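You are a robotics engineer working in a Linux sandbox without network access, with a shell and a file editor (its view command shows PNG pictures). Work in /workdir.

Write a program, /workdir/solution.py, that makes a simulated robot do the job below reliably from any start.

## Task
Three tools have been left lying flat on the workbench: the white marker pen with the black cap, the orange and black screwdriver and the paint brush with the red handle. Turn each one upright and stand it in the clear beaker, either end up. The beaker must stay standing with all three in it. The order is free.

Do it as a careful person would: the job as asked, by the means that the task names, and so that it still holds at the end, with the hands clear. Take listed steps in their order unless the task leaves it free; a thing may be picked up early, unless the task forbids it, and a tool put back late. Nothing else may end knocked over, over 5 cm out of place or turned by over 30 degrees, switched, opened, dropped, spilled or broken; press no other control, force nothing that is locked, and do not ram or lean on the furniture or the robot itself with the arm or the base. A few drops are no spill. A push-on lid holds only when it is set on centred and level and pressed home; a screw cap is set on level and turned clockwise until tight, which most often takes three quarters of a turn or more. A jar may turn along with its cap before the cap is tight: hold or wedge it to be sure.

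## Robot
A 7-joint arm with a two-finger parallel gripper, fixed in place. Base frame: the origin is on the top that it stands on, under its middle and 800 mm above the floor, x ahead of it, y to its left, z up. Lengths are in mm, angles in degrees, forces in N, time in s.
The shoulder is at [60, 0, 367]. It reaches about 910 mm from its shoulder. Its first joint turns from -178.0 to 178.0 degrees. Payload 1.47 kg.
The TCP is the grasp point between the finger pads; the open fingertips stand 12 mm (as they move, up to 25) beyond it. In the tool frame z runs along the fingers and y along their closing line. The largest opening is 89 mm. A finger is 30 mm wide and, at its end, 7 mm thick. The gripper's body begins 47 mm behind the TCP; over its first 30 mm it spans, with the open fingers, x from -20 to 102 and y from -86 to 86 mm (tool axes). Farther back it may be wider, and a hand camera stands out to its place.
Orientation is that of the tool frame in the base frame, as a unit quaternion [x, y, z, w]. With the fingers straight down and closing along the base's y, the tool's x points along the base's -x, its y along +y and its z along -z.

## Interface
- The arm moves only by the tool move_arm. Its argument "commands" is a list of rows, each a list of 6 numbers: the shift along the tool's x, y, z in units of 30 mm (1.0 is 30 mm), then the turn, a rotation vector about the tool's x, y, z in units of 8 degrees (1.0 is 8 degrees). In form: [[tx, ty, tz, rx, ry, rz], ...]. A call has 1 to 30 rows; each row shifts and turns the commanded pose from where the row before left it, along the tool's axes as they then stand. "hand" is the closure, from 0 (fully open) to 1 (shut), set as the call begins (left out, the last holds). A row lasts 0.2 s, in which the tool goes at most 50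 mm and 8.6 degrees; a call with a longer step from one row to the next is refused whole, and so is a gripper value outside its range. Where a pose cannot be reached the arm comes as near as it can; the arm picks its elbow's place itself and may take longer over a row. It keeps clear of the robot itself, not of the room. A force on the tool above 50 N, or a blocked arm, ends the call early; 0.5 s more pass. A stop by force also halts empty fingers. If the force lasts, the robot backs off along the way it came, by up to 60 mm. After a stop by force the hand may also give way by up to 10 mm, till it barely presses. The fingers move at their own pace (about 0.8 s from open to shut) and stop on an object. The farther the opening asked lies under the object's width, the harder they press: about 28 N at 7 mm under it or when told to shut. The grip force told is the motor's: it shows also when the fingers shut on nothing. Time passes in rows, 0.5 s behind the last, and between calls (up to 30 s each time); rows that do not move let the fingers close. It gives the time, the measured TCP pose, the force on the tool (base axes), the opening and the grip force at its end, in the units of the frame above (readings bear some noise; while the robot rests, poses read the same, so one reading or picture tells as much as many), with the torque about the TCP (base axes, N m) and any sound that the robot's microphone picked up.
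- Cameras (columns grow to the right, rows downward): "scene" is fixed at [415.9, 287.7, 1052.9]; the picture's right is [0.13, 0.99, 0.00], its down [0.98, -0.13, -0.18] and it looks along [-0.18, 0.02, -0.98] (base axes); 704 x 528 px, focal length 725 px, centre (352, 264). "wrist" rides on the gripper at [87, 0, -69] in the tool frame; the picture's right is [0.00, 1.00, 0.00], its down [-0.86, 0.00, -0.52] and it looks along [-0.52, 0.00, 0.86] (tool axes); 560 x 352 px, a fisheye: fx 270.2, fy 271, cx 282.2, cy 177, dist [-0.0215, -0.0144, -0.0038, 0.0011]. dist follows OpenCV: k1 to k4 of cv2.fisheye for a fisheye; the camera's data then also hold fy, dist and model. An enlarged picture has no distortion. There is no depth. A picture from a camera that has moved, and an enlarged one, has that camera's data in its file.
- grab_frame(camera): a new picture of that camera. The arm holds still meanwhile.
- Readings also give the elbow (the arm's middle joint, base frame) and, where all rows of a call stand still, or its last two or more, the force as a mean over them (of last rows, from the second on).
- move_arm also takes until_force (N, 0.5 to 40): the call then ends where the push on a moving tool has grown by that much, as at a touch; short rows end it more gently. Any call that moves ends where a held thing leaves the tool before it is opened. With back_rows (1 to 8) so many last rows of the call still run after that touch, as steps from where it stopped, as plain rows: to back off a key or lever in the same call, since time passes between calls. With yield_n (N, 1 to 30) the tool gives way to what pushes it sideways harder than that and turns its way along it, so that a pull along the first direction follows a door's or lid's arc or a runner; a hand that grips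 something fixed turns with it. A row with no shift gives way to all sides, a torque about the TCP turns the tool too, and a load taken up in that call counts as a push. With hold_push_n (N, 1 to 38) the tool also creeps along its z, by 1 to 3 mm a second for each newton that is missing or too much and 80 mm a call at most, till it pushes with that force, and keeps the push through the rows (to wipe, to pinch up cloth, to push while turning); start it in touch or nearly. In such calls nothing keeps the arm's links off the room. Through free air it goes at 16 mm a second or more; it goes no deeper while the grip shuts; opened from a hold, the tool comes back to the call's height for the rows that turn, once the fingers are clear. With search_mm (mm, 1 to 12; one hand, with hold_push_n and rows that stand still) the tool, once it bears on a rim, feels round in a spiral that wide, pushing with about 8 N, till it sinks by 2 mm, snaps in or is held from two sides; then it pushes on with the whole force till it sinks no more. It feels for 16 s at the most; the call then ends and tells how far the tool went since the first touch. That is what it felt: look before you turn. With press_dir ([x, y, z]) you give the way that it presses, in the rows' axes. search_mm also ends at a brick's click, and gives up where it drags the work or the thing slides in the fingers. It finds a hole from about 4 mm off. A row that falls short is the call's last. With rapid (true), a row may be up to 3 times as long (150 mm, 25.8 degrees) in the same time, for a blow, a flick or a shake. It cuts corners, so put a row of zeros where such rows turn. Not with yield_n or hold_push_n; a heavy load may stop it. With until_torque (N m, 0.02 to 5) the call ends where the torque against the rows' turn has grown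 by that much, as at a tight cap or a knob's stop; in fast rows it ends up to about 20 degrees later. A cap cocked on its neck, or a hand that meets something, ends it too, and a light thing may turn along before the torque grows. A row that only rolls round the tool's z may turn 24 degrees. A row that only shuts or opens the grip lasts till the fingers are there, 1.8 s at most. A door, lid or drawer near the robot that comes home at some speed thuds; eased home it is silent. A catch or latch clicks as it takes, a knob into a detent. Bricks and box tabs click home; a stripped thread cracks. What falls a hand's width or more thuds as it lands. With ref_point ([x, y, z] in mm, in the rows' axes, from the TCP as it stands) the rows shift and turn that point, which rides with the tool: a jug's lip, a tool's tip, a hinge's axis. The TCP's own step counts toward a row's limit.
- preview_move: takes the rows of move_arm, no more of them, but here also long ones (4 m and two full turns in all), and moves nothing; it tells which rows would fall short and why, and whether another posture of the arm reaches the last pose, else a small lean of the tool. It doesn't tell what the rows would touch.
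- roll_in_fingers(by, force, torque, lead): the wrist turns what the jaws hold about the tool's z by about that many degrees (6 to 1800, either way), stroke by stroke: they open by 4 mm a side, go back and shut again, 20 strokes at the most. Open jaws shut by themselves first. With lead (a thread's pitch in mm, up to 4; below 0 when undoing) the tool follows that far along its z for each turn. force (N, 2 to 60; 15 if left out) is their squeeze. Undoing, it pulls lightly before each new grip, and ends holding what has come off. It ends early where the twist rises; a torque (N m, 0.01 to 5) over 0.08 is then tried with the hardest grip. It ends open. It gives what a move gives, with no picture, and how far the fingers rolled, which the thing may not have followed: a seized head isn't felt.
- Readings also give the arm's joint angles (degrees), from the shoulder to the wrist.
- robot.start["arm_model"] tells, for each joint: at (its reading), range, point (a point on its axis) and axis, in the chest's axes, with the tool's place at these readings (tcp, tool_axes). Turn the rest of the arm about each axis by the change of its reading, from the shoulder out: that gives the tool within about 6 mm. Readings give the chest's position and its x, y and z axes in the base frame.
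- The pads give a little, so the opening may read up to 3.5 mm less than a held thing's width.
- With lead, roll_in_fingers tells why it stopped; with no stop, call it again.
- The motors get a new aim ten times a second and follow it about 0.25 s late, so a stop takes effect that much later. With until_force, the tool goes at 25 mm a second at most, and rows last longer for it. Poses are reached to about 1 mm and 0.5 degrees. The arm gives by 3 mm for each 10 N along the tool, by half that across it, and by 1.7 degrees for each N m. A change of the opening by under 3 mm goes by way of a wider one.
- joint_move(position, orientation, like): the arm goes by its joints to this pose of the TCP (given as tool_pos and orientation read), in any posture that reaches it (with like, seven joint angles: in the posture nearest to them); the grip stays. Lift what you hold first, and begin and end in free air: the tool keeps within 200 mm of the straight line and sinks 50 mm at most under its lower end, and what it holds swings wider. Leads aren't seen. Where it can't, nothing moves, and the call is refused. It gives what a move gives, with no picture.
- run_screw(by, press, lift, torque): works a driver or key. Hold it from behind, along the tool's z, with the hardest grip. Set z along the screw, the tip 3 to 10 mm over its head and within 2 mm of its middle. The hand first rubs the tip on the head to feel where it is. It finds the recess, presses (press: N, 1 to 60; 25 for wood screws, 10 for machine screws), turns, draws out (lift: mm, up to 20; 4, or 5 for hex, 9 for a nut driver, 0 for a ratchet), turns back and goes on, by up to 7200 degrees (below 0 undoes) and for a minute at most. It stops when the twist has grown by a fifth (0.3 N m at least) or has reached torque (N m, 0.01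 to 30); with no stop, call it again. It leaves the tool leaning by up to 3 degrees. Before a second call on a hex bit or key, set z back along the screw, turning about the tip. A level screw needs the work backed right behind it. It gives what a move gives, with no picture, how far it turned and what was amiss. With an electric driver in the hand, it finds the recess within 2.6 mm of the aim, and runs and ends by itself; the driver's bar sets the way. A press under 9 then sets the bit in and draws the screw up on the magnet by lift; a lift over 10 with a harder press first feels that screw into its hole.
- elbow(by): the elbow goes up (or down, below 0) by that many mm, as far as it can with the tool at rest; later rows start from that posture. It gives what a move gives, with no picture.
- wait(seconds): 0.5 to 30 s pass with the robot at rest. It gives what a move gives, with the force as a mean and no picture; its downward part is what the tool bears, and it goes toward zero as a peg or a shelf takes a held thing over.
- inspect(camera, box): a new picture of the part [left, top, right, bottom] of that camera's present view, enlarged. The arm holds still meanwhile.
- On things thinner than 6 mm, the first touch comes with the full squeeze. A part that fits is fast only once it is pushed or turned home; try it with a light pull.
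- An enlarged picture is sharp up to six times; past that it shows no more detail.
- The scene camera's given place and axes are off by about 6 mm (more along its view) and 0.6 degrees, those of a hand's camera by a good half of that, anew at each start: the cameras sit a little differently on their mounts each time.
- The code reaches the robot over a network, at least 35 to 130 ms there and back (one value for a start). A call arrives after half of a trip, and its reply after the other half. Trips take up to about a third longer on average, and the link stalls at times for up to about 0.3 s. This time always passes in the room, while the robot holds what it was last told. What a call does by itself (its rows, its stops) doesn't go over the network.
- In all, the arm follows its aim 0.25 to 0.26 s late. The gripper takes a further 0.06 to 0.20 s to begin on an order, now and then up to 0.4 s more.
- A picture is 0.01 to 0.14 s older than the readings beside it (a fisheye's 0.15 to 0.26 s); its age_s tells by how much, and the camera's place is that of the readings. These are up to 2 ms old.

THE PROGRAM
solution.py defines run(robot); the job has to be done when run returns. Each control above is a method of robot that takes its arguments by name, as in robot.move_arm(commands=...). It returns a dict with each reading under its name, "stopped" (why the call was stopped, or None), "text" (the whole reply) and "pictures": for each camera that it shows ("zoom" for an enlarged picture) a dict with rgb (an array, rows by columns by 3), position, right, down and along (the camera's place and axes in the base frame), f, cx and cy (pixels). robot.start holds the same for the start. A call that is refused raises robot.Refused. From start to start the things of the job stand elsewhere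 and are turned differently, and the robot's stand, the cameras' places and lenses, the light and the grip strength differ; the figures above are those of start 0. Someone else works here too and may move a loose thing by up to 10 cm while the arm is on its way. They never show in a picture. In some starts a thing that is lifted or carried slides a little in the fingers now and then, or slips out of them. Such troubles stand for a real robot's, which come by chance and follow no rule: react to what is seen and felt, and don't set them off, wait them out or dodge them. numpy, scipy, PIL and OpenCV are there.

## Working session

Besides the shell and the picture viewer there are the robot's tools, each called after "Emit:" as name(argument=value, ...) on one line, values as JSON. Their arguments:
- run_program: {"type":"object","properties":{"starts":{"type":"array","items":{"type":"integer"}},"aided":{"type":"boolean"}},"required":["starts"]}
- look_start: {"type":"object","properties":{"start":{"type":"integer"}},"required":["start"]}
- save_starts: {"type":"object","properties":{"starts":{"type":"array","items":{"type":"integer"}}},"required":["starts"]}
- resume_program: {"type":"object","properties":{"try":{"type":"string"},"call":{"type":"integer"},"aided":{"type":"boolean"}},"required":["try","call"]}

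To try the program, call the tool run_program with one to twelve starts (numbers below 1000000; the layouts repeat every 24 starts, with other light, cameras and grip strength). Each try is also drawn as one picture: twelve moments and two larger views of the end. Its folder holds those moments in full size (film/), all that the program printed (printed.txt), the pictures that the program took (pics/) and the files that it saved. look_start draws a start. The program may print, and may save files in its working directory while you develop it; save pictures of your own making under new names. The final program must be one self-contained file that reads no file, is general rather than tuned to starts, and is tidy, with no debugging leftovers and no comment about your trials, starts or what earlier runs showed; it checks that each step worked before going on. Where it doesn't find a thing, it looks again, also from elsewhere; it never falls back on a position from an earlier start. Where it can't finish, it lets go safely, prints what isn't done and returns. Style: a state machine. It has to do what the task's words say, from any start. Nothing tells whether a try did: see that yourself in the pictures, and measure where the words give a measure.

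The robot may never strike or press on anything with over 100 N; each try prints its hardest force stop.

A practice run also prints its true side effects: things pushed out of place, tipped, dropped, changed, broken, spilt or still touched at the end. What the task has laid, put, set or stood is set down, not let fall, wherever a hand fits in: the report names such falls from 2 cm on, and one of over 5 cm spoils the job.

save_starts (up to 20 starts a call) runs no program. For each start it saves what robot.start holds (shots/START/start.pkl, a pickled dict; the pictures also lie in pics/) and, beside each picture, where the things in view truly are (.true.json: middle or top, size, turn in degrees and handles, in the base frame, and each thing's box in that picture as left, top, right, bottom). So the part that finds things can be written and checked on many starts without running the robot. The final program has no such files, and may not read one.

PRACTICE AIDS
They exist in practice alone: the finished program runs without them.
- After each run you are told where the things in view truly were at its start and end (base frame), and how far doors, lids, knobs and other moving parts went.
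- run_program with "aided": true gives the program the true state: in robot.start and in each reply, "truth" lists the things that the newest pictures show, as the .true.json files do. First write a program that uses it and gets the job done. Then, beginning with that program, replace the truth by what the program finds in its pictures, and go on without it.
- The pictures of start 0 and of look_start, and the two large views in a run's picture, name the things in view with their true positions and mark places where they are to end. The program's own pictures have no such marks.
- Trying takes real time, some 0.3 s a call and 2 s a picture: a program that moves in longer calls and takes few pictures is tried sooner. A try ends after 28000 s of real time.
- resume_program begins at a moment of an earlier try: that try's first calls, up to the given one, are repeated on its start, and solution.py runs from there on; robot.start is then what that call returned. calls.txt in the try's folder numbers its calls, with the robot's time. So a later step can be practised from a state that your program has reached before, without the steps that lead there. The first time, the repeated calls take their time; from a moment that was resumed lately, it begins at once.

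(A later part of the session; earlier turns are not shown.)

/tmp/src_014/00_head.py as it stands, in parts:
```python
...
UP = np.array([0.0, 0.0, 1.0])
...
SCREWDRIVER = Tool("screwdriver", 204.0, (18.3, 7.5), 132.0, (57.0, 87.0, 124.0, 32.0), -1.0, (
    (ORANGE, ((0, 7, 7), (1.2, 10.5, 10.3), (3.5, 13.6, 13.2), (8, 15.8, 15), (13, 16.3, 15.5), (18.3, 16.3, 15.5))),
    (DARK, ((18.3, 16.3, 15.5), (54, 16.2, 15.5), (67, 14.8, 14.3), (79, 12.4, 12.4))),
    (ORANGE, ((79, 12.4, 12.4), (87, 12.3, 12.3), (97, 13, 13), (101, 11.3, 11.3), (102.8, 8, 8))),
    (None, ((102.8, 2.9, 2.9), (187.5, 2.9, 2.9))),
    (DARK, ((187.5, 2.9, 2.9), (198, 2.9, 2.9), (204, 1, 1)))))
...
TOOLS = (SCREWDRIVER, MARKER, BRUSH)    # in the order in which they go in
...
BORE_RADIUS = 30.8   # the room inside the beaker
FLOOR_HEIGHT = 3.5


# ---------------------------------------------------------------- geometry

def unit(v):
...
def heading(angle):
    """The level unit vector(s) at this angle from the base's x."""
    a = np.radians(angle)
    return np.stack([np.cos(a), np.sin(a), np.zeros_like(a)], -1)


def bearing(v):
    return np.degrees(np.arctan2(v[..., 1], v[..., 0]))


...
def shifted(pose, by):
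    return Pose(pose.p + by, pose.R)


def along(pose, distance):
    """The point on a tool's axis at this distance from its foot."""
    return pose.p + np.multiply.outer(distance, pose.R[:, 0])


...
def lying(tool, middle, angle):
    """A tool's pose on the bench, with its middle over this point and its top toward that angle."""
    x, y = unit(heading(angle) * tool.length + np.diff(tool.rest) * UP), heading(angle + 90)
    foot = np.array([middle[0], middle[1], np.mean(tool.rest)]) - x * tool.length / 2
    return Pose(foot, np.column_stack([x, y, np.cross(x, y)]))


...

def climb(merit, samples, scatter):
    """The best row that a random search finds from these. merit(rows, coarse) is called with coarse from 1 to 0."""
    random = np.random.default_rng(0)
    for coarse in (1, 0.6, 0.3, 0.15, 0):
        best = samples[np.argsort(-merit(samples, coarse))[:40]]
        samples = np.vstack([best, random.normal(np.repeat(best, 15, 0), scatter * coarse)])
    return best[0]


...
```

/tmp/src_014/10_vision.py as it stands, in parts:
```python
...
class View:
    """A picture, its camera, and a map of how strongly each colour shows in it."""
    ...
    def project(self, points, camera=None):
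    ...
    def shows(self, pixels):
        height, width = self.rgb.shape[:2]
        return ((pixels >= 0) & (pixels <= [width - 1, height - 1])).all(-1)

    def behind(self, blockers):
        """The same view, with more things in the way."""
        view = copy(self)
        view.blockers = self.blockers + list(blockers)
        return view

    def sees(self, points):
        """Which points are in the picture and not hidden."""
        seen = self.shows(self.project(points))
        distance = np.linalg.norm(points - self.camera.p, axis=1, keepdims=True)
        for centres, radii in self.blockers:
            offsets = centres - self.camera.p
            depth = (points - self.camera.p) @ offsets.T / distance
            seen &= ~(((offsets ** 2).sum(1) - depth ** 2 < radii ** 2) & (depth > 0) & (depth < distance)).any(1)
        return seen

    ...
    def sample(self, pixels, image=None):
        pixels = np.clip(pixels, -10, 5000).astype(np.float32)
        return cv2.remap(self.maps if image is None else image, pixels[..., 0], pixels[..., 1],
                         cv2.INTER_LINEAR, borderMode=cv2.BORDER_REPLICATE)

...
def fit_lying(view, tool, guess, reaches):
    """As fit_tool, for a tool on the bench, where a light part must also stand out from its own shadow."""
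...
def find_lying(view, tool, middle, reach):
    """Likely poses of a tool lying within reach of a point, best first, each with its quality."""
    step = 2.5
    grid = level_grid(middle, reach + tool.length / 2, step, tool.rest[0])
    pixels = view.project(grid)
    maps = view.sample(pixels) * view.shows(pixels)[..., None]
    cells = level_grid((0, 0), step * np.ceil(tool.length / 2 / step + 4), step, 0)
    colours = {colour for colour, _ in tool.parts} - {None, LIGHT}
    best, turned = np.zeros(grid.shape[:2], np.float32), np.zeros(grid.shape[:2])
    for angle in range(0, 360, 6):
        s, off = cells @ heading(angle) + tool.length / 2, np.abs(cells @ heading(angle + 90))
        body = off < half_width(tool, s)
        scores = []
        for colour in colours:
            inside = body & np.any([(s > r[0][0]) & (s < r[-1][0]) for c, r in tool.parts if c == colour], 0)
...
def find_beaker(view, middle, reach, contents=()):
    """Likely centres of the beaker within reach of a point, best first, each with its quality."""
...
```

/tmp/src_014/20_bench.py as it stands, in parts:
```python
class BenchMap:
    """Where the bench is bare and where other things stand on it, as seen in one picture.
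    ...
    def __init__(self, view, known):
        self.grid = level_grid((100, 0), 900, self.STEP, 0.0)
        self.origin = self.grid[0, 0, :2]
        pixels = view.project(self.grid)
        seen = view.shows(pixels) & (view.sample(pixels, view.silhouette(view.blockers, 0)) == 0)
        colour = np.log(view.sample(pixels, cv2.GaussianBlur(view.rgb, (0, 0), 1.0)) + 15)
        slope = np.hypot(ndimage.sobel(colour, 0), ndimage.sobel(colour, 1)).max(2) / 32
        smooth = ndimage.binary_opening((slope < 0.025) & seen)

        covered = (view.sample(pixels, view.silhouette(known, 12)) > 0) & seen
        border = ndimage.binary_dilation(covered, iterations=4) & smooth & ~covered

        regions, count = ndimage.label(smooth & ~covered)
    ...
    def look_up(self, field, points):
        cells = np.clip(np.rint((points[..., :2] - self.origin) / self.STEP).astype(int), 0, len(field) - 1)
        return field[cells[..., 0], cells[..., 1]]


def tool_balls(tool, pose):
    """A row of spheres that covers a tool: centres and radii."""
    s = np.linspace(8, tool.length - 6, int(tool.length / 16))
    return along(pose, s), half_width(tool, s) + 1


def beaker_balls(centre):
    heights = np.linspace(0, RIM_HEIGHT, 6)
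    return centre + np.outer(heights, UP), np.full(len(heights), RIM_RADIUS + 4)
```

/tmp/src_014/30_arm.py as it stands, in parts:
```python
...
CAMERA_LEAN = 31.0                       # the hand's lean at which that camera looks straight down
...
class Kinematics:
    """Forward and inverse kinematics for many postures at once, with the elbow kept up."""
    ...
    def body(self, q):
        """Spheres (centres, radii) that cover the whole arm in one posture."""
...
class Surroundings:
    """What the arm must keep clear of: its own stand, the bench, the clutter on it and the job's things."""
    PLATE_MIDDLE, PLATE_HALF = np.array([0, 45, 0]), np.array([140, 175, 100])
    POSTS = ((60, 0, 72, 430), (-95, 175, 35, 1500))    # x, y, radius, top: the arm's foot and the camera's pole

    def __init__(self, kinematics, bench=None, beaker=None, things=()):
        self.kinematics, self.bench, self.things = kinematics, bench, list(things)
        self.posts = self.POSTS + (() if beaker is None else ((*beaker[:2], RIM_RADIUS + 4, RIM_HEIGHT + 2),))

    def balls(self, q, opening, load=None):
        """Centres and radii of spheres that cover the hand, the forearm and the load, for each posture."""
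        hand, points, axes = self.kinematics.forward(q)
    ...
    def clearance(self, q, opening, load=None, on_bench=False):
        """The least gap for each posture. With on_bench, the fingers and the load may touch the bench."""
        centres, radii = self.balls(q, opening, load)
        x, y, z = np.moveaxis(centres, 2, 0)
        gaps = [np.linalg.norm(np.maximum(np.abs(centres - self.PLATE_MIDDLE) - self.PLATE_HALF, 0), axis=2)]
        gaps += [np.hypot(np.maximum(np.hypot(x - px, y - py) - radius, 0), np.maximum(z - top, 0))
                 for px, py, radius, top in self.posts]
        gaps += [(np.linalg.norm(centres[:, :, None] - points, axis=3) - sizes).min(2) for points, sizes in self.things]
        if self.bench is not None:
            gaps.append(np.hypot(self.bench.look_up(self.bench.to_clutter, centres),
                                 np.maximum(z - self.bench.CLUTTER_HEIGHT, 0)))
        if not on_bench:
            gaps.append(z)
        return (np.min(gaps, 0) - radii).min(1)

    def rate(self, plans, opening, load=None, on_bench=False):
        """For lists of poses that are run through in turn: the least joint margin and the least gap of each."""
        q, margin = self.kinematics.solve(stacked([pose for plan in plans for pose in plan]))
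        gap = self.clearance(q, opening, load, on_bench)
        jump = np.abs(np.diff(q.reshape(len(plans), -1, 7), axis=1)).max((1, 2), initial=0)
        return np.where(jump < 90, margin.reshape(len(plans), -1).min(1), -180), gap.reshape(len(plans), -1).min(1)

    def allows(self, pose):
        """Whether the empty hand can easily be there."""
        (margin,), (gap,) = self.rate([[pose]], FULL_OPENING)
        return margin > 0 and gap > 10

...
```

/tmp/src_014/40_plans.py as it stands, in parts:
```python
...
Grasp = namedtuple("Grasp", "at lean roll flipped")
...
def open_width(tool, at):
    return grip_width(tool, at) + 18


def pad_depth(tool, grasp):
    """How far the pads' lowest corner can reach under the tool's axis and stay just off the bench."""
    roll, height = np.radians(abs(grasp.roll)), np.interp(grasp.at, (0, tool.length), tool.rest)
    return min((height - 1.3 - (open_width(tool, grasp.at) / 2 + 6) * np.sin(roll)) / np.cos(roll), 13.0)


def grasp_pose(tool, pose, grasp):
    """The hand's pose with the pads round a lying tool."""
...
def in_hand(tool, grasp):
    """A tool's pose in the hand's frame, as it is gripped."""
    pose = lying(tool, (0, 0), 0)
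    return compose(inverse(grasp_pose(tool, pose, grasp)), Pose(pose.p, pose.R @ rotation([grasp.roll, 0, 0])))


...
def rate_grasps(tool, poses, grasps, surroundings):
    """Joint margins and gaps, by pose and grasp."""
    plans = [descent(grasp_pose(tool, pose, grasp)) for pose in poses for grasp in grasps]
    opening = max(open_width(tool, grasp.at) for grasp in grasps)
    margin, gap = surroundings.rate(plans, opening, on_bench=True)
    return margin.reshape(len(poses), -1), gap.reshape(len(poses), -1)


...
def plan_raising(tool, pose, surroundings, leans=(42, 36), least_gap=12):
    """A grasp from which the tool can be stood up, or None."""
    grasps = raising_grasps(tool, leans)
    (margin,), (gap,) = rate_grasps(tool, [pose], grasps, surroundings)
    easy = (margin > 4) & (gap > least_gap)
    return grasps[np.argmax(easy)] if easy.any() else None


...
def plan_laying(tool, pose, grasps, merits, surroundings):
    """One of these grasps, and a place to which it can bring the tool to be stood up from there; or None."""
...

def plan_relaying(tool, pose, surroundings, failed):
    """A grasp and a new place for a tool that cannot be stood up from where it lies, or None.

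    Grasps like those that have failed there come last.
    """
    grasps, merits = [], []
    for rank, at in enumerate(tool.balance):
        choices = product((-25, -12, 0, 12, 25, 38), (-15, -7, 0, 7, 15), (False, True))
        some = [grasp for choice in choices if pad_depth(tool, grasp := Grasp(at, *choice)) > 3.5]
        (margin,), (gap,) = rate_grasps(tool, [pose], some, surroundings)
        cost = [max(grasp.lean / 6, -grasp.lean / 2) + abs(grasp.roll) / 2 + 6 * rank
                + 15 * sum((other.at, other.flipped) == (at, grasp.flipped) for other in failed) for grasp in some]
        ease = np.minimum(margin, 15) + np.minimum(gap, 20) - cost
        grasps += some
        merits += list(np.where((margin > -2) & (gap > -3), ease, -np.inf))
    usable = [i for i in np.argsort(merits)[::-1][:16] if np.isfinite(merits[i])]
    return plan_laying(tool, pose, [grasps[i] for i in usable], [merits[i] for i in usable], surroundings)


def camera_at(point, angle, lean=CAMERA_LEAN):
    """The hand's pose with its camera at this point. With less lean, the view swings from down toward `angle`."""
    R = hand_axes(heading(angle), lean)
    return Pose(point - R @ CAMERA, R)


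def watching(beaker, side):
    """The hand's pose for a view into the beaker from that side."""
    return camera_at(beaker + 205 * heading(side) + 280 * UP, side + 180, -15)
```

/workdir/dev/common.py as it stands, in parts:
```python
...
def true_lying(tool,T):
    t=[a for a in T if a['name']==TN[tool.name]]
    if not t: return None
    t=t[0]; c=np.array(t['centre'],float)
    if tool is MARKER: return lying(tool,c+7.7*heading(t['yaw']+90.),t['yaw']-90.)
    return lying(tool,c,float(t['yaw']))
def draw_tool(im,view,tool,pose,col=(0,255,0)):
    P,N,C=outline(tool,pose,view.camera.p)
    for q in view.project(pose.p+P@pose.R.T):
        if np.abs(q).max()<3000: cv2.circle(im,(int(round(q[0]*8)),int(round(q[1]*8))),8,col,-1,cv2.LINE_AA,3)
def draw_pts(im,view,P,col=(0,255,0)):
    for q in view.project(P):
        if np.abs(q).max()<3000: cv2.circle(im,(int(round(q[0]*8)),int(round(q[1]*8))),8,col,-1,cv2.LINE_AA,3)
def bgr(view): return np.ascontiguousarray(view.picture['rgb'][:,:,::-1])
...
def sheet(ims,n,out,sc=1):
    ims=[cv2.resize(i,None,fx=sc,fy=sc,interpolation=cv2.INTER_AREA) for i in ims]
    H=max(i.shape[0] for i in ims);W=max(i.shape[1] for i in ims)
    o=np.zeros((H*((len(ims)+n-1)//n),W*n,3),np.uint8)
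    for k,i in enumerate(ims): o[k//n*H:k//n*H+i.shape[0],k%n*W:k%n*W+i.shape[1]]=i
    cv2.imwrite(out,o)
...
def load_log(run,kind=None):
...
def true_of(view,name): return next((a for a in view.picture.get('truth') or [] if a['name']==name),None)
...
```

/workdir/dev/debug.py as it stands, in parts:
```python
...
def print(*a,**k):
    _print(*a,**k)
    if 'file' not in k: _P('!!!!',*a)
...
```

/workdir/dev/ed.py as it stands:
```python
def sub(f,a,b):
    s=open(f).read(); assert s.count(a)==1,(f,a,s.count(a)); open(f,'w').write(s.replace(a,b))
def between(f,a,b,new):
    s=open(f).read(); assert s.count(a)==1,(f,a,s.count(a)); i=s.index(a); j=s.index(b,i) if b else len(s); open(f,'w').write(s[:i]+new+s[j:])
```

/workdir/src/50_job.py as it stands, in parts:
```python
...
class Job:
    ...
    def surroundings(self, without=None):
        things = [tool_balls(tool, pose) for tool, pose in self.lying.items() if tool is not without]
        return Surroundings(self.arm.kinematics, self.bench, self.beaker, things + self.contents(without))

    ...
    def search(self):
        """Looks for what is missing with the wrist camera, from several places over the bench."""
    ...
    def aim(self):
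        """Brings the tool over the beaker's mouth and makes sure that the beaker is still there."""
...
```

```bash
cd /workdir; grep -n -A32 "FORCED" runs/015_start1206/trace.txt | cut -c1-190 | tail -75
```

```text
59:      FORCED DROP
60-!!!! The screwdriver has slipped out of the fingers.
61-  118 #71 == after_drop screwdriver 
62-  118 #71 == draw_back screwdriver 
63-  122 #74 == survey screwdriver 
64-      beaker [357.7 444.1] q 0.41/6 last 0.41 err [-1.2  0.7]
65-      lying marker pen (array([512.5, 322.7]), 136) q 0.84/1 last 0.84 err [-0.7 -0.8  0.3] tilt 0.0 (true 0)
66-      lying paint brush (array([623.4, 588.1]), -142) q 0.96/1 last 0.96 err [-1.6  0.2  0.5] tilt 0.0 (true 0)
67-      lying screwdriver None q 0.22/3 last 0.19 
68-  128 #77 == check screwdriver 
69-      beaker [357.  443.1] q 0.57/6 last 0.56 err [-1.9 -0.2]
70-      beaker [358.  443.9] q 0.66/6 last 0.66 err [-0.9  0.6]
71-      standing screwdriver q 0.82 foot [-2.7 -3.2  1. ] mouth [-2.6 -2. ] was [0. 0.] [0. 0.] err [-5.3  1.8 -0.1] tilt 89.2 (true 93)
72-  140 #83 == choose screwdriver 
73-      plan marker pen side 345 room 0.5
74-  140 #83 == take_out screwdriver 
75-      held q 0.85 foot moved [-8.6  0.2  1.7] turn [-0.   0.7 -0.1] err [-3.3 -0.8  1.2] tilt 88.4 (true 94)
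76-  149 #90 == withdraw screwdriver 
77-  156 #92 == put_back screwdriver 
78-  156 #92 == lay_down screwdriver 
79-      route: top 223 inland 125 turn 107.0
80-  166 #96 == let_go screwdriver 
81-  169 #99 == survey screwdriver 
82-      beaker [357.5 444. ] q 0.60/6 last 0.60 err [-1.4  0.6]
83-      lying screwdriver (array([355.8, 175.3]), 121) q 0.87/1 last 0.87 err [-4.4 -2.5 -1.7] tilt -3.0 (true 65)
84-      lying marker pen (array([512.3, 322.5]), 135) q 0.82/1 last 0.82 err [ 0.1 -0.   0.3] tilt 0.0 (true 0)
85-      lying paint brush (array([623.4, 588.1]), -142) q 0.96/1 last 0.96 err [-1.6  0.2  0.5] tilt 0.0 (true 0)
86-  174 #101 == choose screwdriver 
87-  174 #101 == approach screwdriver ((132.0, 42, 0, False), '')
88-      lying screwdriver (array([355.2, 176.4]), 120) q 0.94/1 last 0.94 err [-4.1 -0.8 -1.8] tilt -3.0 (true 65)
89-      lying screwdriver (array([355.8, 175.7]), 120) q 0.89/1 last 0.89 err [-3.5 -1.6 -1.7] tilt -3.0 (true 65)
90-  186 #108 == grip screwdriver 
91-      held q 0.97 foot moved [0.7 0.8 2.5] turn [ 0.   1.1 -0.4] err [-3.  -0.8 -1.1] tilt -3.9 (true 63)
--
150:      FORCED DROP
151-!!!! The marker pen has slipped out of the fingers.
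152-  319 #192 == after_drop marker pen 
153-  319 #192 == draw_back marker pen 
154-  323 #195 == survey marker pen 
155-      beaker [354.7 445.9] q 0.40/6 last 0.40 err [-1.1  0.6]
156-      lying paint brush (array([623.4, 588.2]), -142) q 0.96/1 last 0.96 err [-1.6  0.2  0.5] tilt 0.0 (true 0)
157-      lying marker pen (array([ 99.4, -59.7]), -91) q 0.64/72 last 0.26 err [-270.3 -566.2  -70.7] tilt 0.0 (true 90)
158-  327 #197 == check marker pen 
159-      beaker [354.5 445. ] q 0.60/6 last 0.60 err [-1.4 -0.3]
160-      beaker [355.2 445.9] q 0.55/6 last 0.54 err [-0.7  0.6]
161-      standing screwdriver q 0.61 foot [-8.3  9.2  1.8] mouth [-8.7 10.2] was [-10.1   8.9] [-9.3 10.4] err [-4.  -0.2  0.7] tilt 89.3 (true 93)
162-  339 #203 == choose marker pen 
163-      plan marker pen side 300 room 5.1
164-  339 #203 == approach marker pen ((122.0, -25, 0, True), 'RELAY')
165-      lying marker pen None q 0.42/73 last 0.30 
166-  349 #207 == survey marker pen 
167-      beaker [354.7 445.9] q 0.40/6 last 0.40 err [-1.1  0.6]
168-      lying marker pen None q 0.57/72 last 0.27 
169-      lying paint brush (array([623.4, 588.1]), -142) q 0.96/1 last 0.96 err [-1.6  0.2  0.5] tilt 0.0 (true 0)
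170-  359 #210 == survey marker pen 
171-      beaker [354.7 445.9] q 0.40/6 last 0.39 err [-1.2  0.6]
172-      lying marker pen None q 0.31/72 last 0.09 
173-      lying paint brush (array([623.5, 588.1]), -142) q 0.96/1 last 0.96 err [-1.5  0.2  0.5] tilt 0.0 (true 0)
174-  366 #213 == search marker pen 
175-      lying marker pen None q 0.34/72 last 0.16 
176-      lying marker pen None q 0.33/72 last 0.06 
177-      lying marker pen None q 0.40/72 last 0.12 
178-      lying marker pen None q 0.35/72 last 0.17 
179-      lying marker pen None q 0.47/72 last 0.24 
180-  393 #229 == check marker pen 
181-      beaker [354.6 444.9] q 0.62/6 last 0.62 err [-1.3 -0.4]
182-      beaker [355.2 445.7] q 0.56/6 last 0.56 err [-0.7  0.3]
```

```bash
cd /workdir; cat > /tmp/a.py <<'E'
exec(open('dev/common.py').read())
r='runs/015_start75/pics/'
ims=[cv2.imread(r+f+'.png') for f in ['025_zoom','030_zoom','041_scene','048_zoom','059_zoom','066_zoom']]
ims=[cv2.resize(i,(int(i.shape[1]*528/i.shape[0]),528)) for i in ims]
sheet(ims,3,'/tmp/s.png',0.9)
E
python /tmp/a.py; sed -n 20,40p runs/015_start75/calls.txt | cut -c1-200
```

```text
20 40.6 s inspect
21 41.6 s move_arm
22 45.0 s move_arm
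23 46.1 s wait
24 46.3 s inspect
25 47.4 s move_arm
26 48.2 s move_arm
27 49.1 s move_arm
28 50.3 s move_arm
29 51.5 s move_arm
30 52.9 s move_arm
31 54.1 s move_arm
32 59.5 s move_arm
33 59.6 s grab_frame
34 65.4 s move_arm
35 65.5 s grab_frame
36 70.5 s move_arm
37 71.7 s wait
38 71.8 s inspect
39 74.7 s move_arm
40 75.8 s wait
```

View /tmp/s.png

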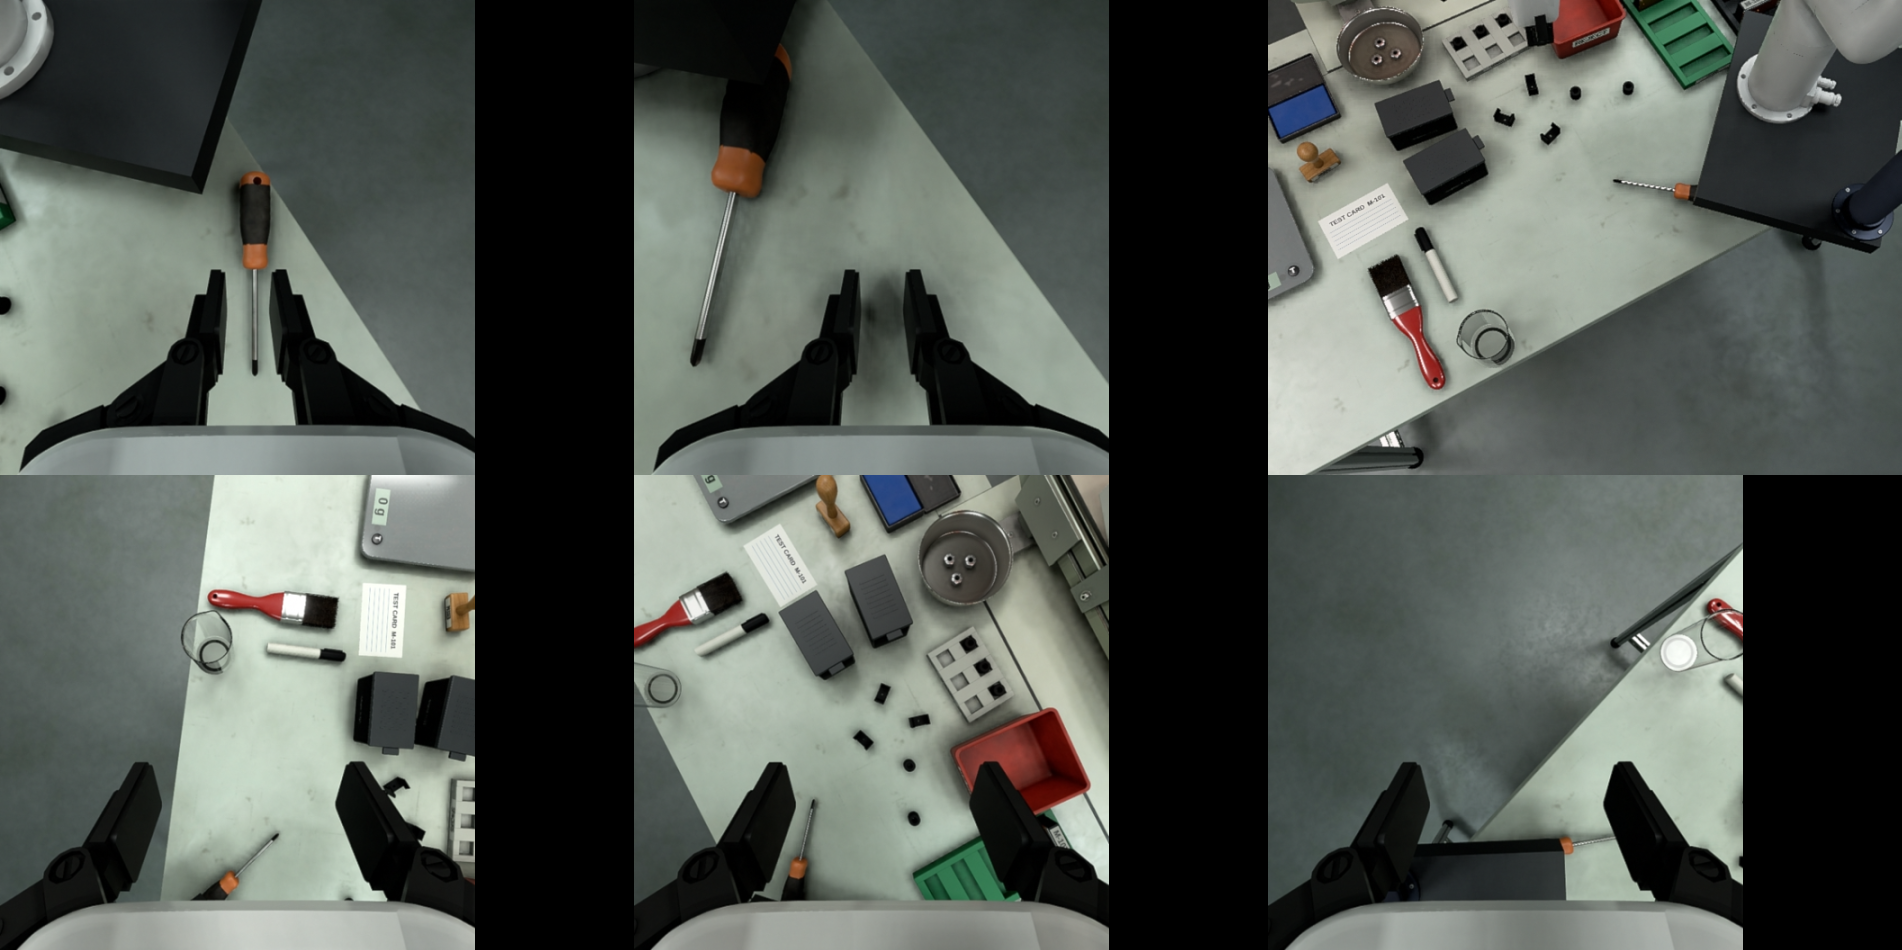

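```bash
cd /workdir; cat > /tmp/a.py <<'E'
exec(open('dev/common.py').read())
for k in range(12):
    s=pickle.load(open(f'shots/{k}/start.pkl','rb')); K=Kinematics(s); print(k,s['chest position'],K.points[0],K.points[1],s['pictures']['scene']['position'])
L=load_log('runs/015_start75','lying')
ims=[]
for e in L:
    v=e['views'][0]
    if any(x in v.file for x in ['025_','030_','041_','066_']) and e['tool']=='screwdriver':
        im=bgr(v); M,H=Surroundings.PLATE_MIDDLE,Surroundings.PLATE_HALF
        for z,col in ((100,(0,255,0)),(80,(0,255,255))):
            c=[M+H*np.array([a,b,0])+z*UP for a,b in ((1,1),(1,-1),(-1,-1),(-1,1),(1,1))]
            for a,b in zip(c,c[1:]): draw_pts(im,v,np.linspace(a,b,60),col)
        ims.append(im)
sheet(ims,2,'/tmp/s.png',1)
E
python /tmp/a.py
```

```text
0 [-0.1, -0.1, 367.0] [ 59.9  -0.1 367. ] [ 59.9  -0.1 367. ] [ 415.9  287.7 1052.9]
1 [-0.1, -0.1, 367.0] [ 59.9  -0.1 367. ] [ 59.9  -0.1 367. ] [ 249.4  313.1 1095. ]
2 [0.0, -0.0, 366.8] [ 60.    0.  366.8] [ 60.    0.  366.8] [ 402.9  295.9 1120.8]
3 [-0.0, -0.0, 367.0] [ 60.   0. 367.] [ 60.   0. 367.] [567.6 195.3 995.3]
4 [-0.2, -0.0, 366.9] [ 59.8   0.  366.9] [ 59.8   0.  366.9] [ 390.8 -252.4 1102.3]
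5 [0.1, 0.0, 367.1] [ 60.1   0.  367.1] [ 60.1   0.  367.1] [ 443.   220.9 1096.8]
6 [0.1, -0.1, 367.1] [ 60.1  -0.1 367.1] [ 60.1  -0.1 367.1] [ 445.8  238.1 1062.3]
7 [-0.1, -0.0, 367.0] [ 59.9   0.  367. ] [ 59.9   0.  367. ] [ 400.3  526.6 1115.6]
8 [0.0, -0.0, 367.0] [ 60.   0. 367.] [ 60.   0. 367.] [ 615.8 -167.1  993.2]
9 [0.1, 0.1, 366.9] [ 60.1   0.1 366.9] [ 60.1   0.1 366.9] [ 215.2  430.  1070.8]
10 [0.1, 0.1, 367.1] [ 60.1   0.1 367.1] [ 60.1   0.1 367.1] [ 517.8  227.8 1052.4]
11 [-0.0, -0.1, 367.0] [ 60.   -0.1 367. ] [ 60.   -0.1 367. ] [ 279.7  354.1 1064.7]
```

View /tmp/s.png

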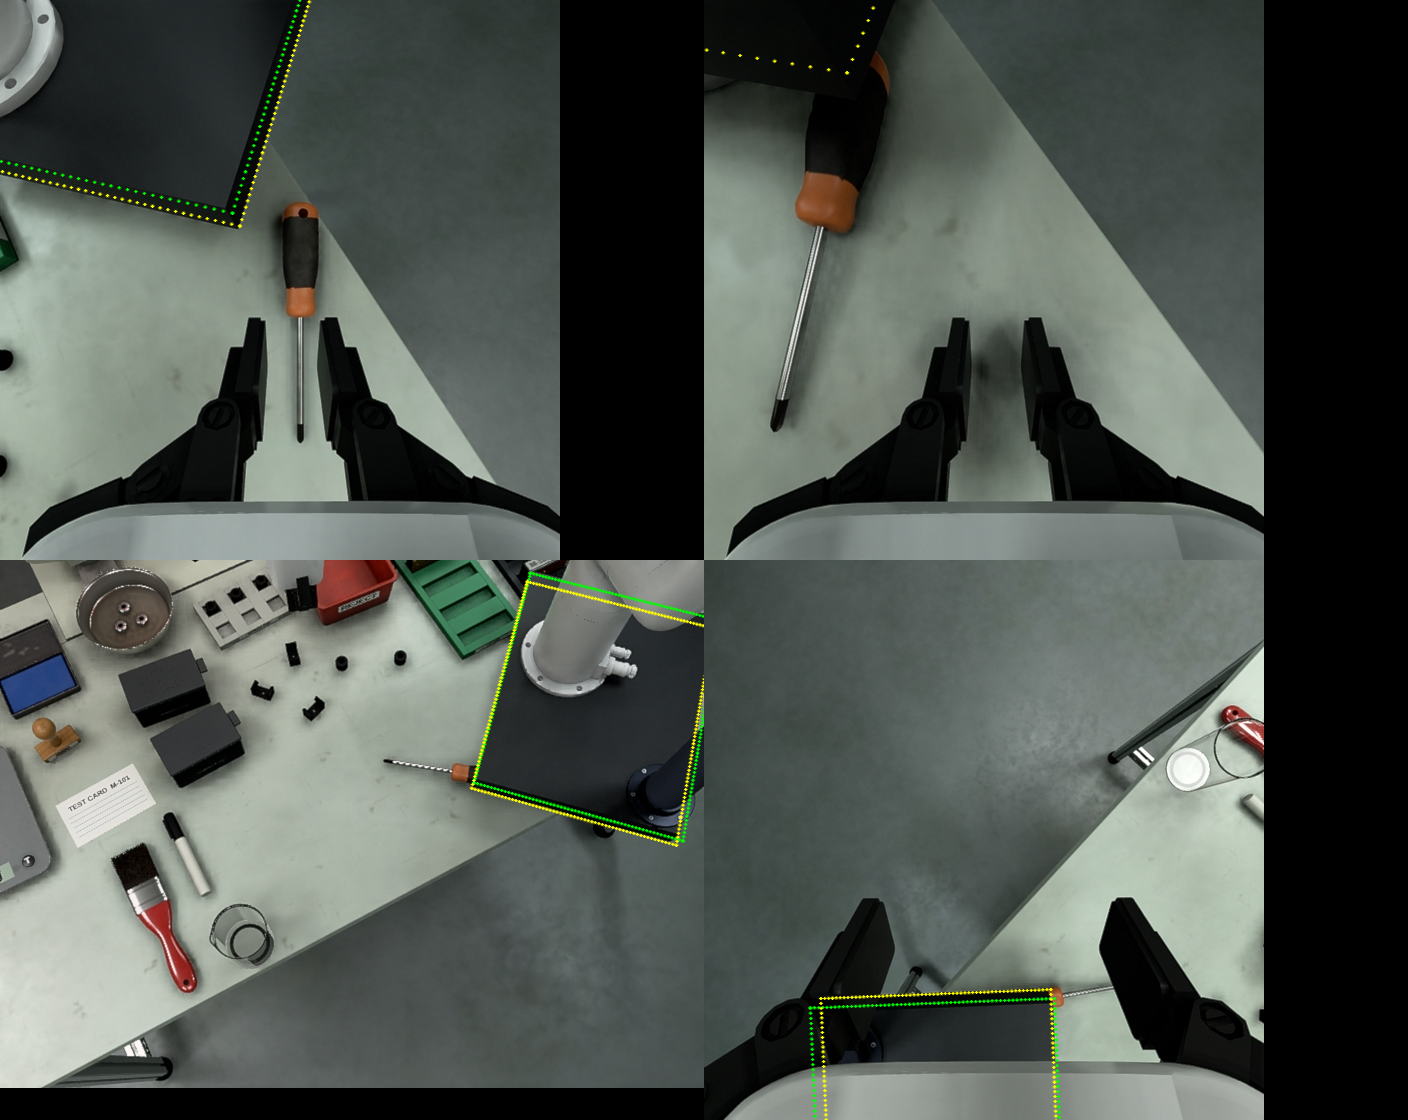

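```bash
cd /workdir; cat dev/t_grasp.py; grep -h -B1 -A1 "lying screwdriver" runs/01[1-5]*/trace.txt | head -0; python - <<'E'
import glob,re,numpy as np
# displacement of things by the mover, from the traces (true = est - err for the centre is not logged; use estimates)
for f in sorted(glob.glob('/workdir/runs/01[0-5]*/trace.txt')):
    last={}; st=None
    for l in open(f):
        m=re.match(r'\s*\d+ #\d+ == (\w+) (.*)',l)
        if m:
            st=m.group(1)
            if st=='grip': last.pop(m.group(2).strip(),None)
        m=re.search(r'lying ([a-z ]+) \(array\(\[(.*?),(.*?)\]\), (-?\d+)\)',l)
        if m:
            n=m.group(1); L={'screwdriver':102,'marker pen':67,'paint brush':110}[n]; a=float(m.group(4)); p=np.array([float(m.group(2)),float(m.group(3))])+L*np.array([np.cos(np.radians(a)),np.sin(np.radians(a))])
            if n in last and np.linalg.norm(p-last[n][0])>22: print(f.split('/')[3],st,n,last[n][0].round(),p.round(),round(np.linalg.norm(p-last[n][0])),(a-last[n][1]+180)%360-180)
            last[n]=(p,a)
E
```

```text
exec(open('/workdir/dev/common.py').read())
rng=np.random.default_rng(1); ims=[]
for st in (7,0):
    s=pickle.load(open(f'shots/{st}/start.pkl','rb')); T=json.load(open(f'shots/{st}/pics/000_scene.true.json'))['things']
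    v=View(s['pictures']['scene']); K=Kinematics(s)
    b=np.array([a for a in T if a['name']=='lab beaker'][0]['centre'],float)*[1,1,0]
    b2=find_beaker(v,b,60)[0][0]
    known=[beaker_balls(b2)]+[tool_balls(t,shifted(true_lying(t,T),b2-b)) for t in TOOLS]
    M=BenchMap(v.behind([K.body(np.array(s['joint angles'],float))]),known)
    for tool in TOOLS:
        stood={SCREWDRIVER:standing(np.array([14.,0]),np.array([14.,0]),180.)} if tool is not SCREWDRIVER else {}
        S=Surroundings(K,M,b2,[tool_balls(t,shifted(p,b2)) for t,p in stood.items()]); im=bgr(v).copy(); n=0; bad=0
        while n<int(sys.argv[1]):
            pose=lying(tool,v.aim()+np.r_[rng.uniform(-280,280,2),0],rng.uniform(0,360)); c,r=tool_balls(tool,pose)
            room=min((M.look_up(M.room,c)-r).min(),(np.linalg.norm((c-b2)[:,:2],axis=1)-r-33).min())
            if not -1<room<12: continue
            n+=1
            ok=plan_raising(tool,pose,S) or plan_relaying(tool,pose,S,[]) or plan_raising(tool,pose,S,(42,36,30),0)
            bad+=not ok; draw_tool(im,v,tool,pose,(0,160,0) if ok else (0,0,255))
        print(st,tool.name,bad,'of',n); ims.append(im)
sheet(ims,3,'dev/t.png',0.65)
010_start11 approach screwdriver [214. 276.] [187. 218.] 64 -1.0
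010_start7 approach screwdriver [224. 292.] [299. 337.] 88 2.0
011_start7 approach screwdriver [223. 291.] [285. 215.] 98 5.0
012_start30 survey screwdriver [252. 314.] [229. 301.] 27 0.0
012_start30 survey marker pen [490. 381.] [467. 367.] 27 1.0
012_start30 survey paint brush [567. 536.] [544. 523.] 26 0.0
012_start31 survey screwdriver [223. 291.] [218. 348.] 57 -2.0
013_start50 approach screwdriver [209. 284.] [251. 237.] 63 -5.0
014_start1205 survey screwdriver [250. 247.] [201. 172.] 90 2.0
014_start1206 survey marker pen [464. 369.] [483. 349.] 27 8.0
015_start1206 approach screwdriver [232. 303.] [318. 237.] 108 3.0
015_start81 approach screwdriver [275. 265.] [280. 169.] 97 5.0
015_start83 approach screwdriver [211. 274.] [201. 195.] 79 3.0
```

```bash
cd /workdir; python - <<'E'
exec(open('dev/ed.py').read())
f='src/00_head.py'
sub(f,'''FLOOR_HEIGHT = 3.5
''','''FLOOR_HEIGHT = 3.5

PLATE_MIDDLE = np.array([0, 45, 87.5])    # the plate of the robot's stand, which juts out over the bench
PLATE_HALF = np.array([140, 175, 12.5])
''')
sub(f,'''def climb(merit''','''def from_plate(points, axes=3):
    """How far points are from the stand's plate; with two axes, as seen from above."""
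    return np.linalg.norm(np.maximum(np.abs(points - PLATE_MIDDLE) - PLATE_HALF, 0)[..., :axes], axis=-1)


def climb(merit''')
f='src/10_vision.py'
sub(f,'''    def sees(self, points):
        """Which points are in the picture and not hidden."""
        seen = self.shows(self.project(points))
''','''    def sees_past_plate(self, points):
        """Which points are in the picture and not hidden by the stand's plate."""
        seen, rays = self.shows(self.project(points)), self.camera.p - points
        for height in PLATE_MIDDLE[2] + PLATE_HALF[2] * np.array([-1, 0, 1]):
            share = np.clip((height - points[..., 2:]) / np.maximum(rays[..., 2:], 1), 0, 1)
            seen &= from_plate(points + share * rays) > 4
        return seen

    def sees(self, points):
        """Which points are in the picture and not hidden."""
        seen = self.sees_past_plate(points)
''')
sub(f,'''    pixels = view.project(grid)
    maps = view.sample(pixels) * view.shows(pixels)[..., None]
    cells''','''    maps = view.sample(view.project(grid)) * view.sees_past_plate(grid)[..., None]
    cells''')
f='src/20_bench.py'
sub(f,"seen = view.shows(pixels) & (view","seen = view.sees_past_plate(self.grid) & (view")
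f='src/30_arm.py'
sub(f,'''    PLATE_MIDDLE, PLATE_HALF = np.array([0, 45, 0]), np.array([140, 175, 100])
''','')
sub(f,"gaps = [np.linalg.norm(np.maximum(np.abs(centres - self.PLATE_MIDDLE) - self.PLATE_HALF, 0), axis=2)]","gaps = [from_plate(centres)]")
E
cat > /tmp/a.py <<'E'
exec(open('dev/common.py').read())
L=load_log('runs/015_start75','lying')
for e in L:
    v=e['views'][0]
    if e['tool']=='screwdriver':
        t=true_of(v,'cross screwdriver')
        F=find_lying(v,SCREWDRIVER,np.array([170,176.,0]),130)
        p,q=fit_lying(v,SCREWDRIVER,lying(SCREWDRIVER,(173,178),8),(10,5,2))
        print(v.file[-13:],t and t['centre'],[(along(p,104)[:2].round(),round(float(bearing(p.R[:,0]))),round(q,2)) for p,q in F[:2]],'| refit',along(p,104)[:2],bearing(p.R[:,0]).round(),round(q,2))
E
python /tmp/a.py
```

```text
002_scene.png [185.0, 274.0, 15.0] [(array([179., 273.]), 15, 0.85), (array([ 75., 239.]), -159, 0.52)] | refit [174.98 178.28] 8.0 0.0
021_scene.png [185.0, 274.0, 15.0] [(array([187., 273.]), 15, 0.85), (array([ 82., 239.]), -159, 0.52)] | refit [174.98 178.28] 8.0 0.0
/025_zoom.png [185.0, 274.0, 15.0] [(array([186., 273.]), 14, 0.87), (array([ 79., 251.]), -170, 0.39)] | refit [174.98 178.21] 8.0 0.0
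/030_zoom.png [170.0, 176.0, 15.0] [(array([171., 176.]), 6, 0.7), (array([ 69., 158.]), -165, 0.41)] | refit [170.87 176.1 ] 6.0 0.72
041_scene.png [170.0, 176.0, 15.0] [] | refit [171.58 174.54] 6.0 0.85
044_scene.png [170.0, 176.0, 15.0] [] | refit [171.5  174.49] 6.0 0.84
/048_zoom.png [170.0, 176.0, 15.0] [(array([170., 176.]), 5, 0.75), (array([ 65., 162.]), -170, 0.54)] | refit [169.96 175.53] 6.0 0.78
/052_zoom.png [170.0, 176.0, 15.0] [] | refit [174.98 178.28] 8.0 0.0
/055_zoom.png [170.0, 176.0, 15.0] [] | refit [173.33 176.27] 5.0 0.23
/059_zoom.png [170.0, 176.0, 15.0] [(array([169., 174.]), 3, 0.67), (array([ 64., 170.]), -179, 0.5)] | refit [169.89 175.61] 5.0 0.68
/063_zoom.png [170.0, 176.0, 15.0] [] | refit [174.98 178.28] 8.0 0.0
/066_zoom.png [170.0, 176.0, 15.0] [] | refit [170.28 175.75] 6.0 0.25
207_scene.png [170.0, 176.0, 15.0] [] | refit [171.64 174.54] 6.0 0.84
218_scene.png [170.0, 176.0, 15.0] [] | refit [171.59 174.49] 6.0 0.78
/221_zoom.png [170.0, 176.0, 15.0] [(array([168., 172.]), -9, 0.36), (array([ 69., 209.]), 160, 0.27)] | refit [169.66 175.32] 6.0 0.71
/224_zoom.png [170.0, 176.0, 15.0] [] | refit [174.98 178.28] 8.0 0.0
/227_zoom.png [170.0, 176.0, 15.0] [] | refit [173.   177.29] 4.0 0.25
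/231_zoom.png [170.0, 176.0, 15.0] [(array([170., 176.]), 5, 0.64), (array([ 64., 170.]), -178, 0.49)] | refit [169.68 175.91] 5.0 0.63
/234_zoom.png [170.0, 176.0, 15.0] [] | refit [174.98 178.28] 8.0 0.0
/237_zoom.png [170.0, 176.0, 15.0] [] | refit [170.45 175.46] 5.0 0.25
```

```bash
cd /workdir; python - <<'E'
exec(open('dev/ed.py').read())
f='src/40_plans.py'
between(f,"def plan_relaying(","def camera_at(",'''def easy_grasps(tool, pose, places, surroundings, failed):
    """The best grasps at these places along a lying tool, and their merits.

    The places are in order of preference. Grasps like those that have failed there come last.
    """
    grasps, merits = [], []
    for rank, at in enumerate(places):
        choices = product((-25, -12, 0, 12, 25, 38), (-15, -7, 0, 7, 15), (False, True))
        some = [grasp for choice in choices if pad_depth(tool, grasp := Grasp(at, *choice)) > 3.5]
        (margin,), (gap,) = rate_grasps(tool, [pose], some, surroundings)
        cost = [max(grasp.lean / 6, -grasp.lean / 2) + abs(grasp.roll) / 2 + 6 * rank
                + 15 * sum((other.at, other.flipped) == (at, grasp.flipped) for other in failed) for grasp in some]
        ease = np.minimum(margin, 15) + np.minimum(gap, 20) - cost
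        grasps += some
        merits += list(np.where((margin > -2) & (gap > -3), ease, -np.inf))
    usable = [i for i in np.argsort(merits)[::-1][:16] if np.isfinite(merits[i])]
    return [grasps[i] for i in usable], [merits[i] for i in usable]


def plan_relaying(tool, pose, surroundings, failed):
    """A grasp and a new place for a tool that cannot be stood up from where it lies, or None."""
    return plan_laying(tool, pose, *easy_grasps(tool, pose, tool.balance, surroundings, failed), surroundings)


def under_plate(tool, pose):
    """Whether the stand's plate would be in the way of lifting the tool."""
    centres, radii = tool_balls(tool, pose)
    return (from_plate(centres, 2) - radii).min() < 5


def plan_dragging(tool, pose, surroundings, failed):
    """A grasp and a place to which it can draw a tool along the bench, out from under the plate; or None."""
    bench, (centres, radii) = surroundings.bench, tool_balls(tool, pose)
    shifts = (np.arange(30, 181, 25.0)[:, None, None] * heading(np.arange(0, 360, 15.0))).reshape(-1, 3)
    ends = centres + shifts[:, None]
    freed = (from_plate(ends, 2) - radii).min(1)
    good = (freed > 15) & (bench.look_up(bench.inland, ends).min(1) > 10)
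    shifts, freed = shifts[good], freed[good]
    places = (*tool.balance, tool.length - 45, tool.length - 20, 16.0)
    for grasp in easy_grasps(tool, pose, places, surroundings, failed)[0] if good.any() else []:
        hand, load = grasp_pose(tool, pose, grasp), tool_balls(tool, in_hand(tool, grasp))
        plans = [[shifted(hand, share * shift) for share in (0.25, 0.5, 0.75, 1)] for shift in shifts]
        margin, gap = surroundings.rate(plans, open_width(tool, grasp.at), load, on_bench=True)
        scores = np.where((margin > 0) & (gap > 0), np.minimum(gap, 20) + np.minimum(freed, 50) / 2, -np.inf)
        if np.isfinite(scores.max()):
            return grasp, shifted(pose, shifts[np.argmax(scores - np.linalg.norm(shifts, axis=1) / 10)])
    return None


''')
sub(f,'''def watching(beaker, side):''','''def vantage_points(shoulder, middle):
    """The hand's poses for a search round the angle `middle`: down on the bench, then slanting under the plate."""
    down = [(reach, turn, 420, CAMERA_LEAN) for reach, turn in
            ((480, 0), (330, 0), (640, 0), (560, -22), (400, -35), (560, 22), (400, 35))]
    slanting = [(430, turn, 210, -22) for turn in (25, 0, -25)]
    return [camera_at(shoulder + reach * heading(middle + turn) + height * UP, middle + turn + 180, lean)
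            for reach, turn, height, lean in down + slanting]


def watching(beaker, side):''')
E
cat > dev/t_plate.py <<'E'
exec(open('/workdir/dev/common.py').read())
rng=np.random.default_rng(1); ims=[]; tot=Counter()
for st in range(12):
    s=pickle.load(open(f'shots/{st}/start.pkl','rb')); T=json.load(open(f'shots/{st}/pics/000_scene.true.json'))['things']
    v=View(s['pictures']['scene']); K=Kinematics(s)
    tb=[a for a in T if a['name']=='lab beaker']
    if not tb or any(true_lying(t,T) is None for t in TOOLS): continue
    b=np.array(tb[0]['centre'],float)*[1,1,0]
    b2=find_beaker(v,b,60)[0][0]; v.camera=shifted(v.camera,b-b2)
    known=[beaker_balls(b)]+[tool_balls(t,true_lying(t,T)) for t in TOOLS]
    M=BenchMap(v.behind([K.body(np.array(s['joint angles'],float))]),known)
    tool=SCREWDRIVER; S=Surroundings(K,M,b,known[2:]); im=bgr(v).copy(); n=0; c0=Counter(); p0=true_lying(tool,T)
    print(st,'vantage',[int(S.allows(g)) for g in vantage_points(K.shoulder,bearing(v.aim()-K.shoulder))])
    for _ in range(400):
        if n>=int(sys.argv[1]): break
        pose=lying(tool,along(p0,102)+rng.uniform(50,100)*heading(rng.uniform(0,360)),bearing(p0.R[:,0])+rng.uniform(-10,10)); c,r=tool_balls(tool,pose)
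        if (np.linalg.norm((c-b)[:,:2],axis=1)-r-33).min()<0 or (M.look_up(M.to_clutter,c)-r).min()<0: continue
        if M.look_up(M.inland,c[3])<8 and from_plate(c[3],2)>15: continue
        n+=1
        if from_plate(c,2).min()>70: c0['far']+=1; continue
        u=under_plate(tool,pose)
        ok=plan_dragging(tool,pose,S,[]) if u else plan_raising(tool,pose,S) or plan_relaying(tool,pose,S,[]) or plan_raising(tool,pose,S,(42,36,30),0)
        c0[('under' if u else 'near',bool(ok))]+=1
        if not ok: draw_tool(im,v,tool,pose,(0,0,255) if u else (0,255,255))
    print(st,dict(c0)); tot+=c0; ims.append(im)
print(tot); sheet(ims,4,'dev/t.png',0.68)
E
time python dev/t_plate.py 25
```

```text
0 vantage [1, 0, 1, 1, 1, 1, 0, 1, 1, 1]
0 {'far': 13, ('near', True): 6, ('under', False): 1, ('under', True): 5}
1 vantage [1, 0, 1, 1, 1, 1, 0, 1, 1, 1]
1 {('near', True): 10, ('under', True): 2, 'far': 13}
2 vantage [1, 0, 1, 1, 1, 1, 1, 1, 1, 1]
2 {('near', True): 11, 'far': 4, ('under', True): 10}
3 vantage [1, 0, 1, 1, 1, 1, 0, 1, 1, 1]
3 {('near', True): 9, 'far': 3, ('under', True): 13}
4 vantage [1, 0, 1, 1, 1, 1, 1, 1, 1, 1]
4 {'far': 10, ('under', True): 11, ('near', True): 3, ('under', False): 1}
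5 vantage [1, 0, 1, 1, 1, 1, 0, 1, 1, 1]
5 {('under', True): 8, ('near', True): 4, 'far': 13}
6 vantage [1, 0, 1, 1, 1, 1, 0, 1, 1, 1]
6 {'far': 13, ('near', True): 9, ('under', True): 3}
7 vantage [1, 0, 1, 1, 1, 1, 0, 1, 1, 1]
7 {'far': 11, ('under', True): 5, ('near', True): 9}
8 vantage [1, 0, 1, 1, 1, 1, 1, 1, 1, 1]
8 {('near', False): 1, 'far': 13, ('near', True): 8, ('under', True): 1, ('under', False): 2}
9 vantage [1, 0, 1, 1, 1, 1, 1, 1, 1, 1]
9 {('under', True): 5, 'far': 10, ('near', True): 10}
10 vantage [1, 0, 1, 1, 1, 1, 0, 1, 1, 1]
10 {('under', True): 8, 'far': 12, ('near', True): 5}
11 vantage [1, 0, 1, 1, 1, 1, 0, 1, 1, 1]
11 {('under', True): 5, 'far': 12, ('near', True): 8}
Counter({'far': 127, ('near', True): 92, ('under', True): 76, ('under', False): 4, ('near', False): 1})
real	1m26.104s
user	1m25.871s
sys	0m0.448s
```

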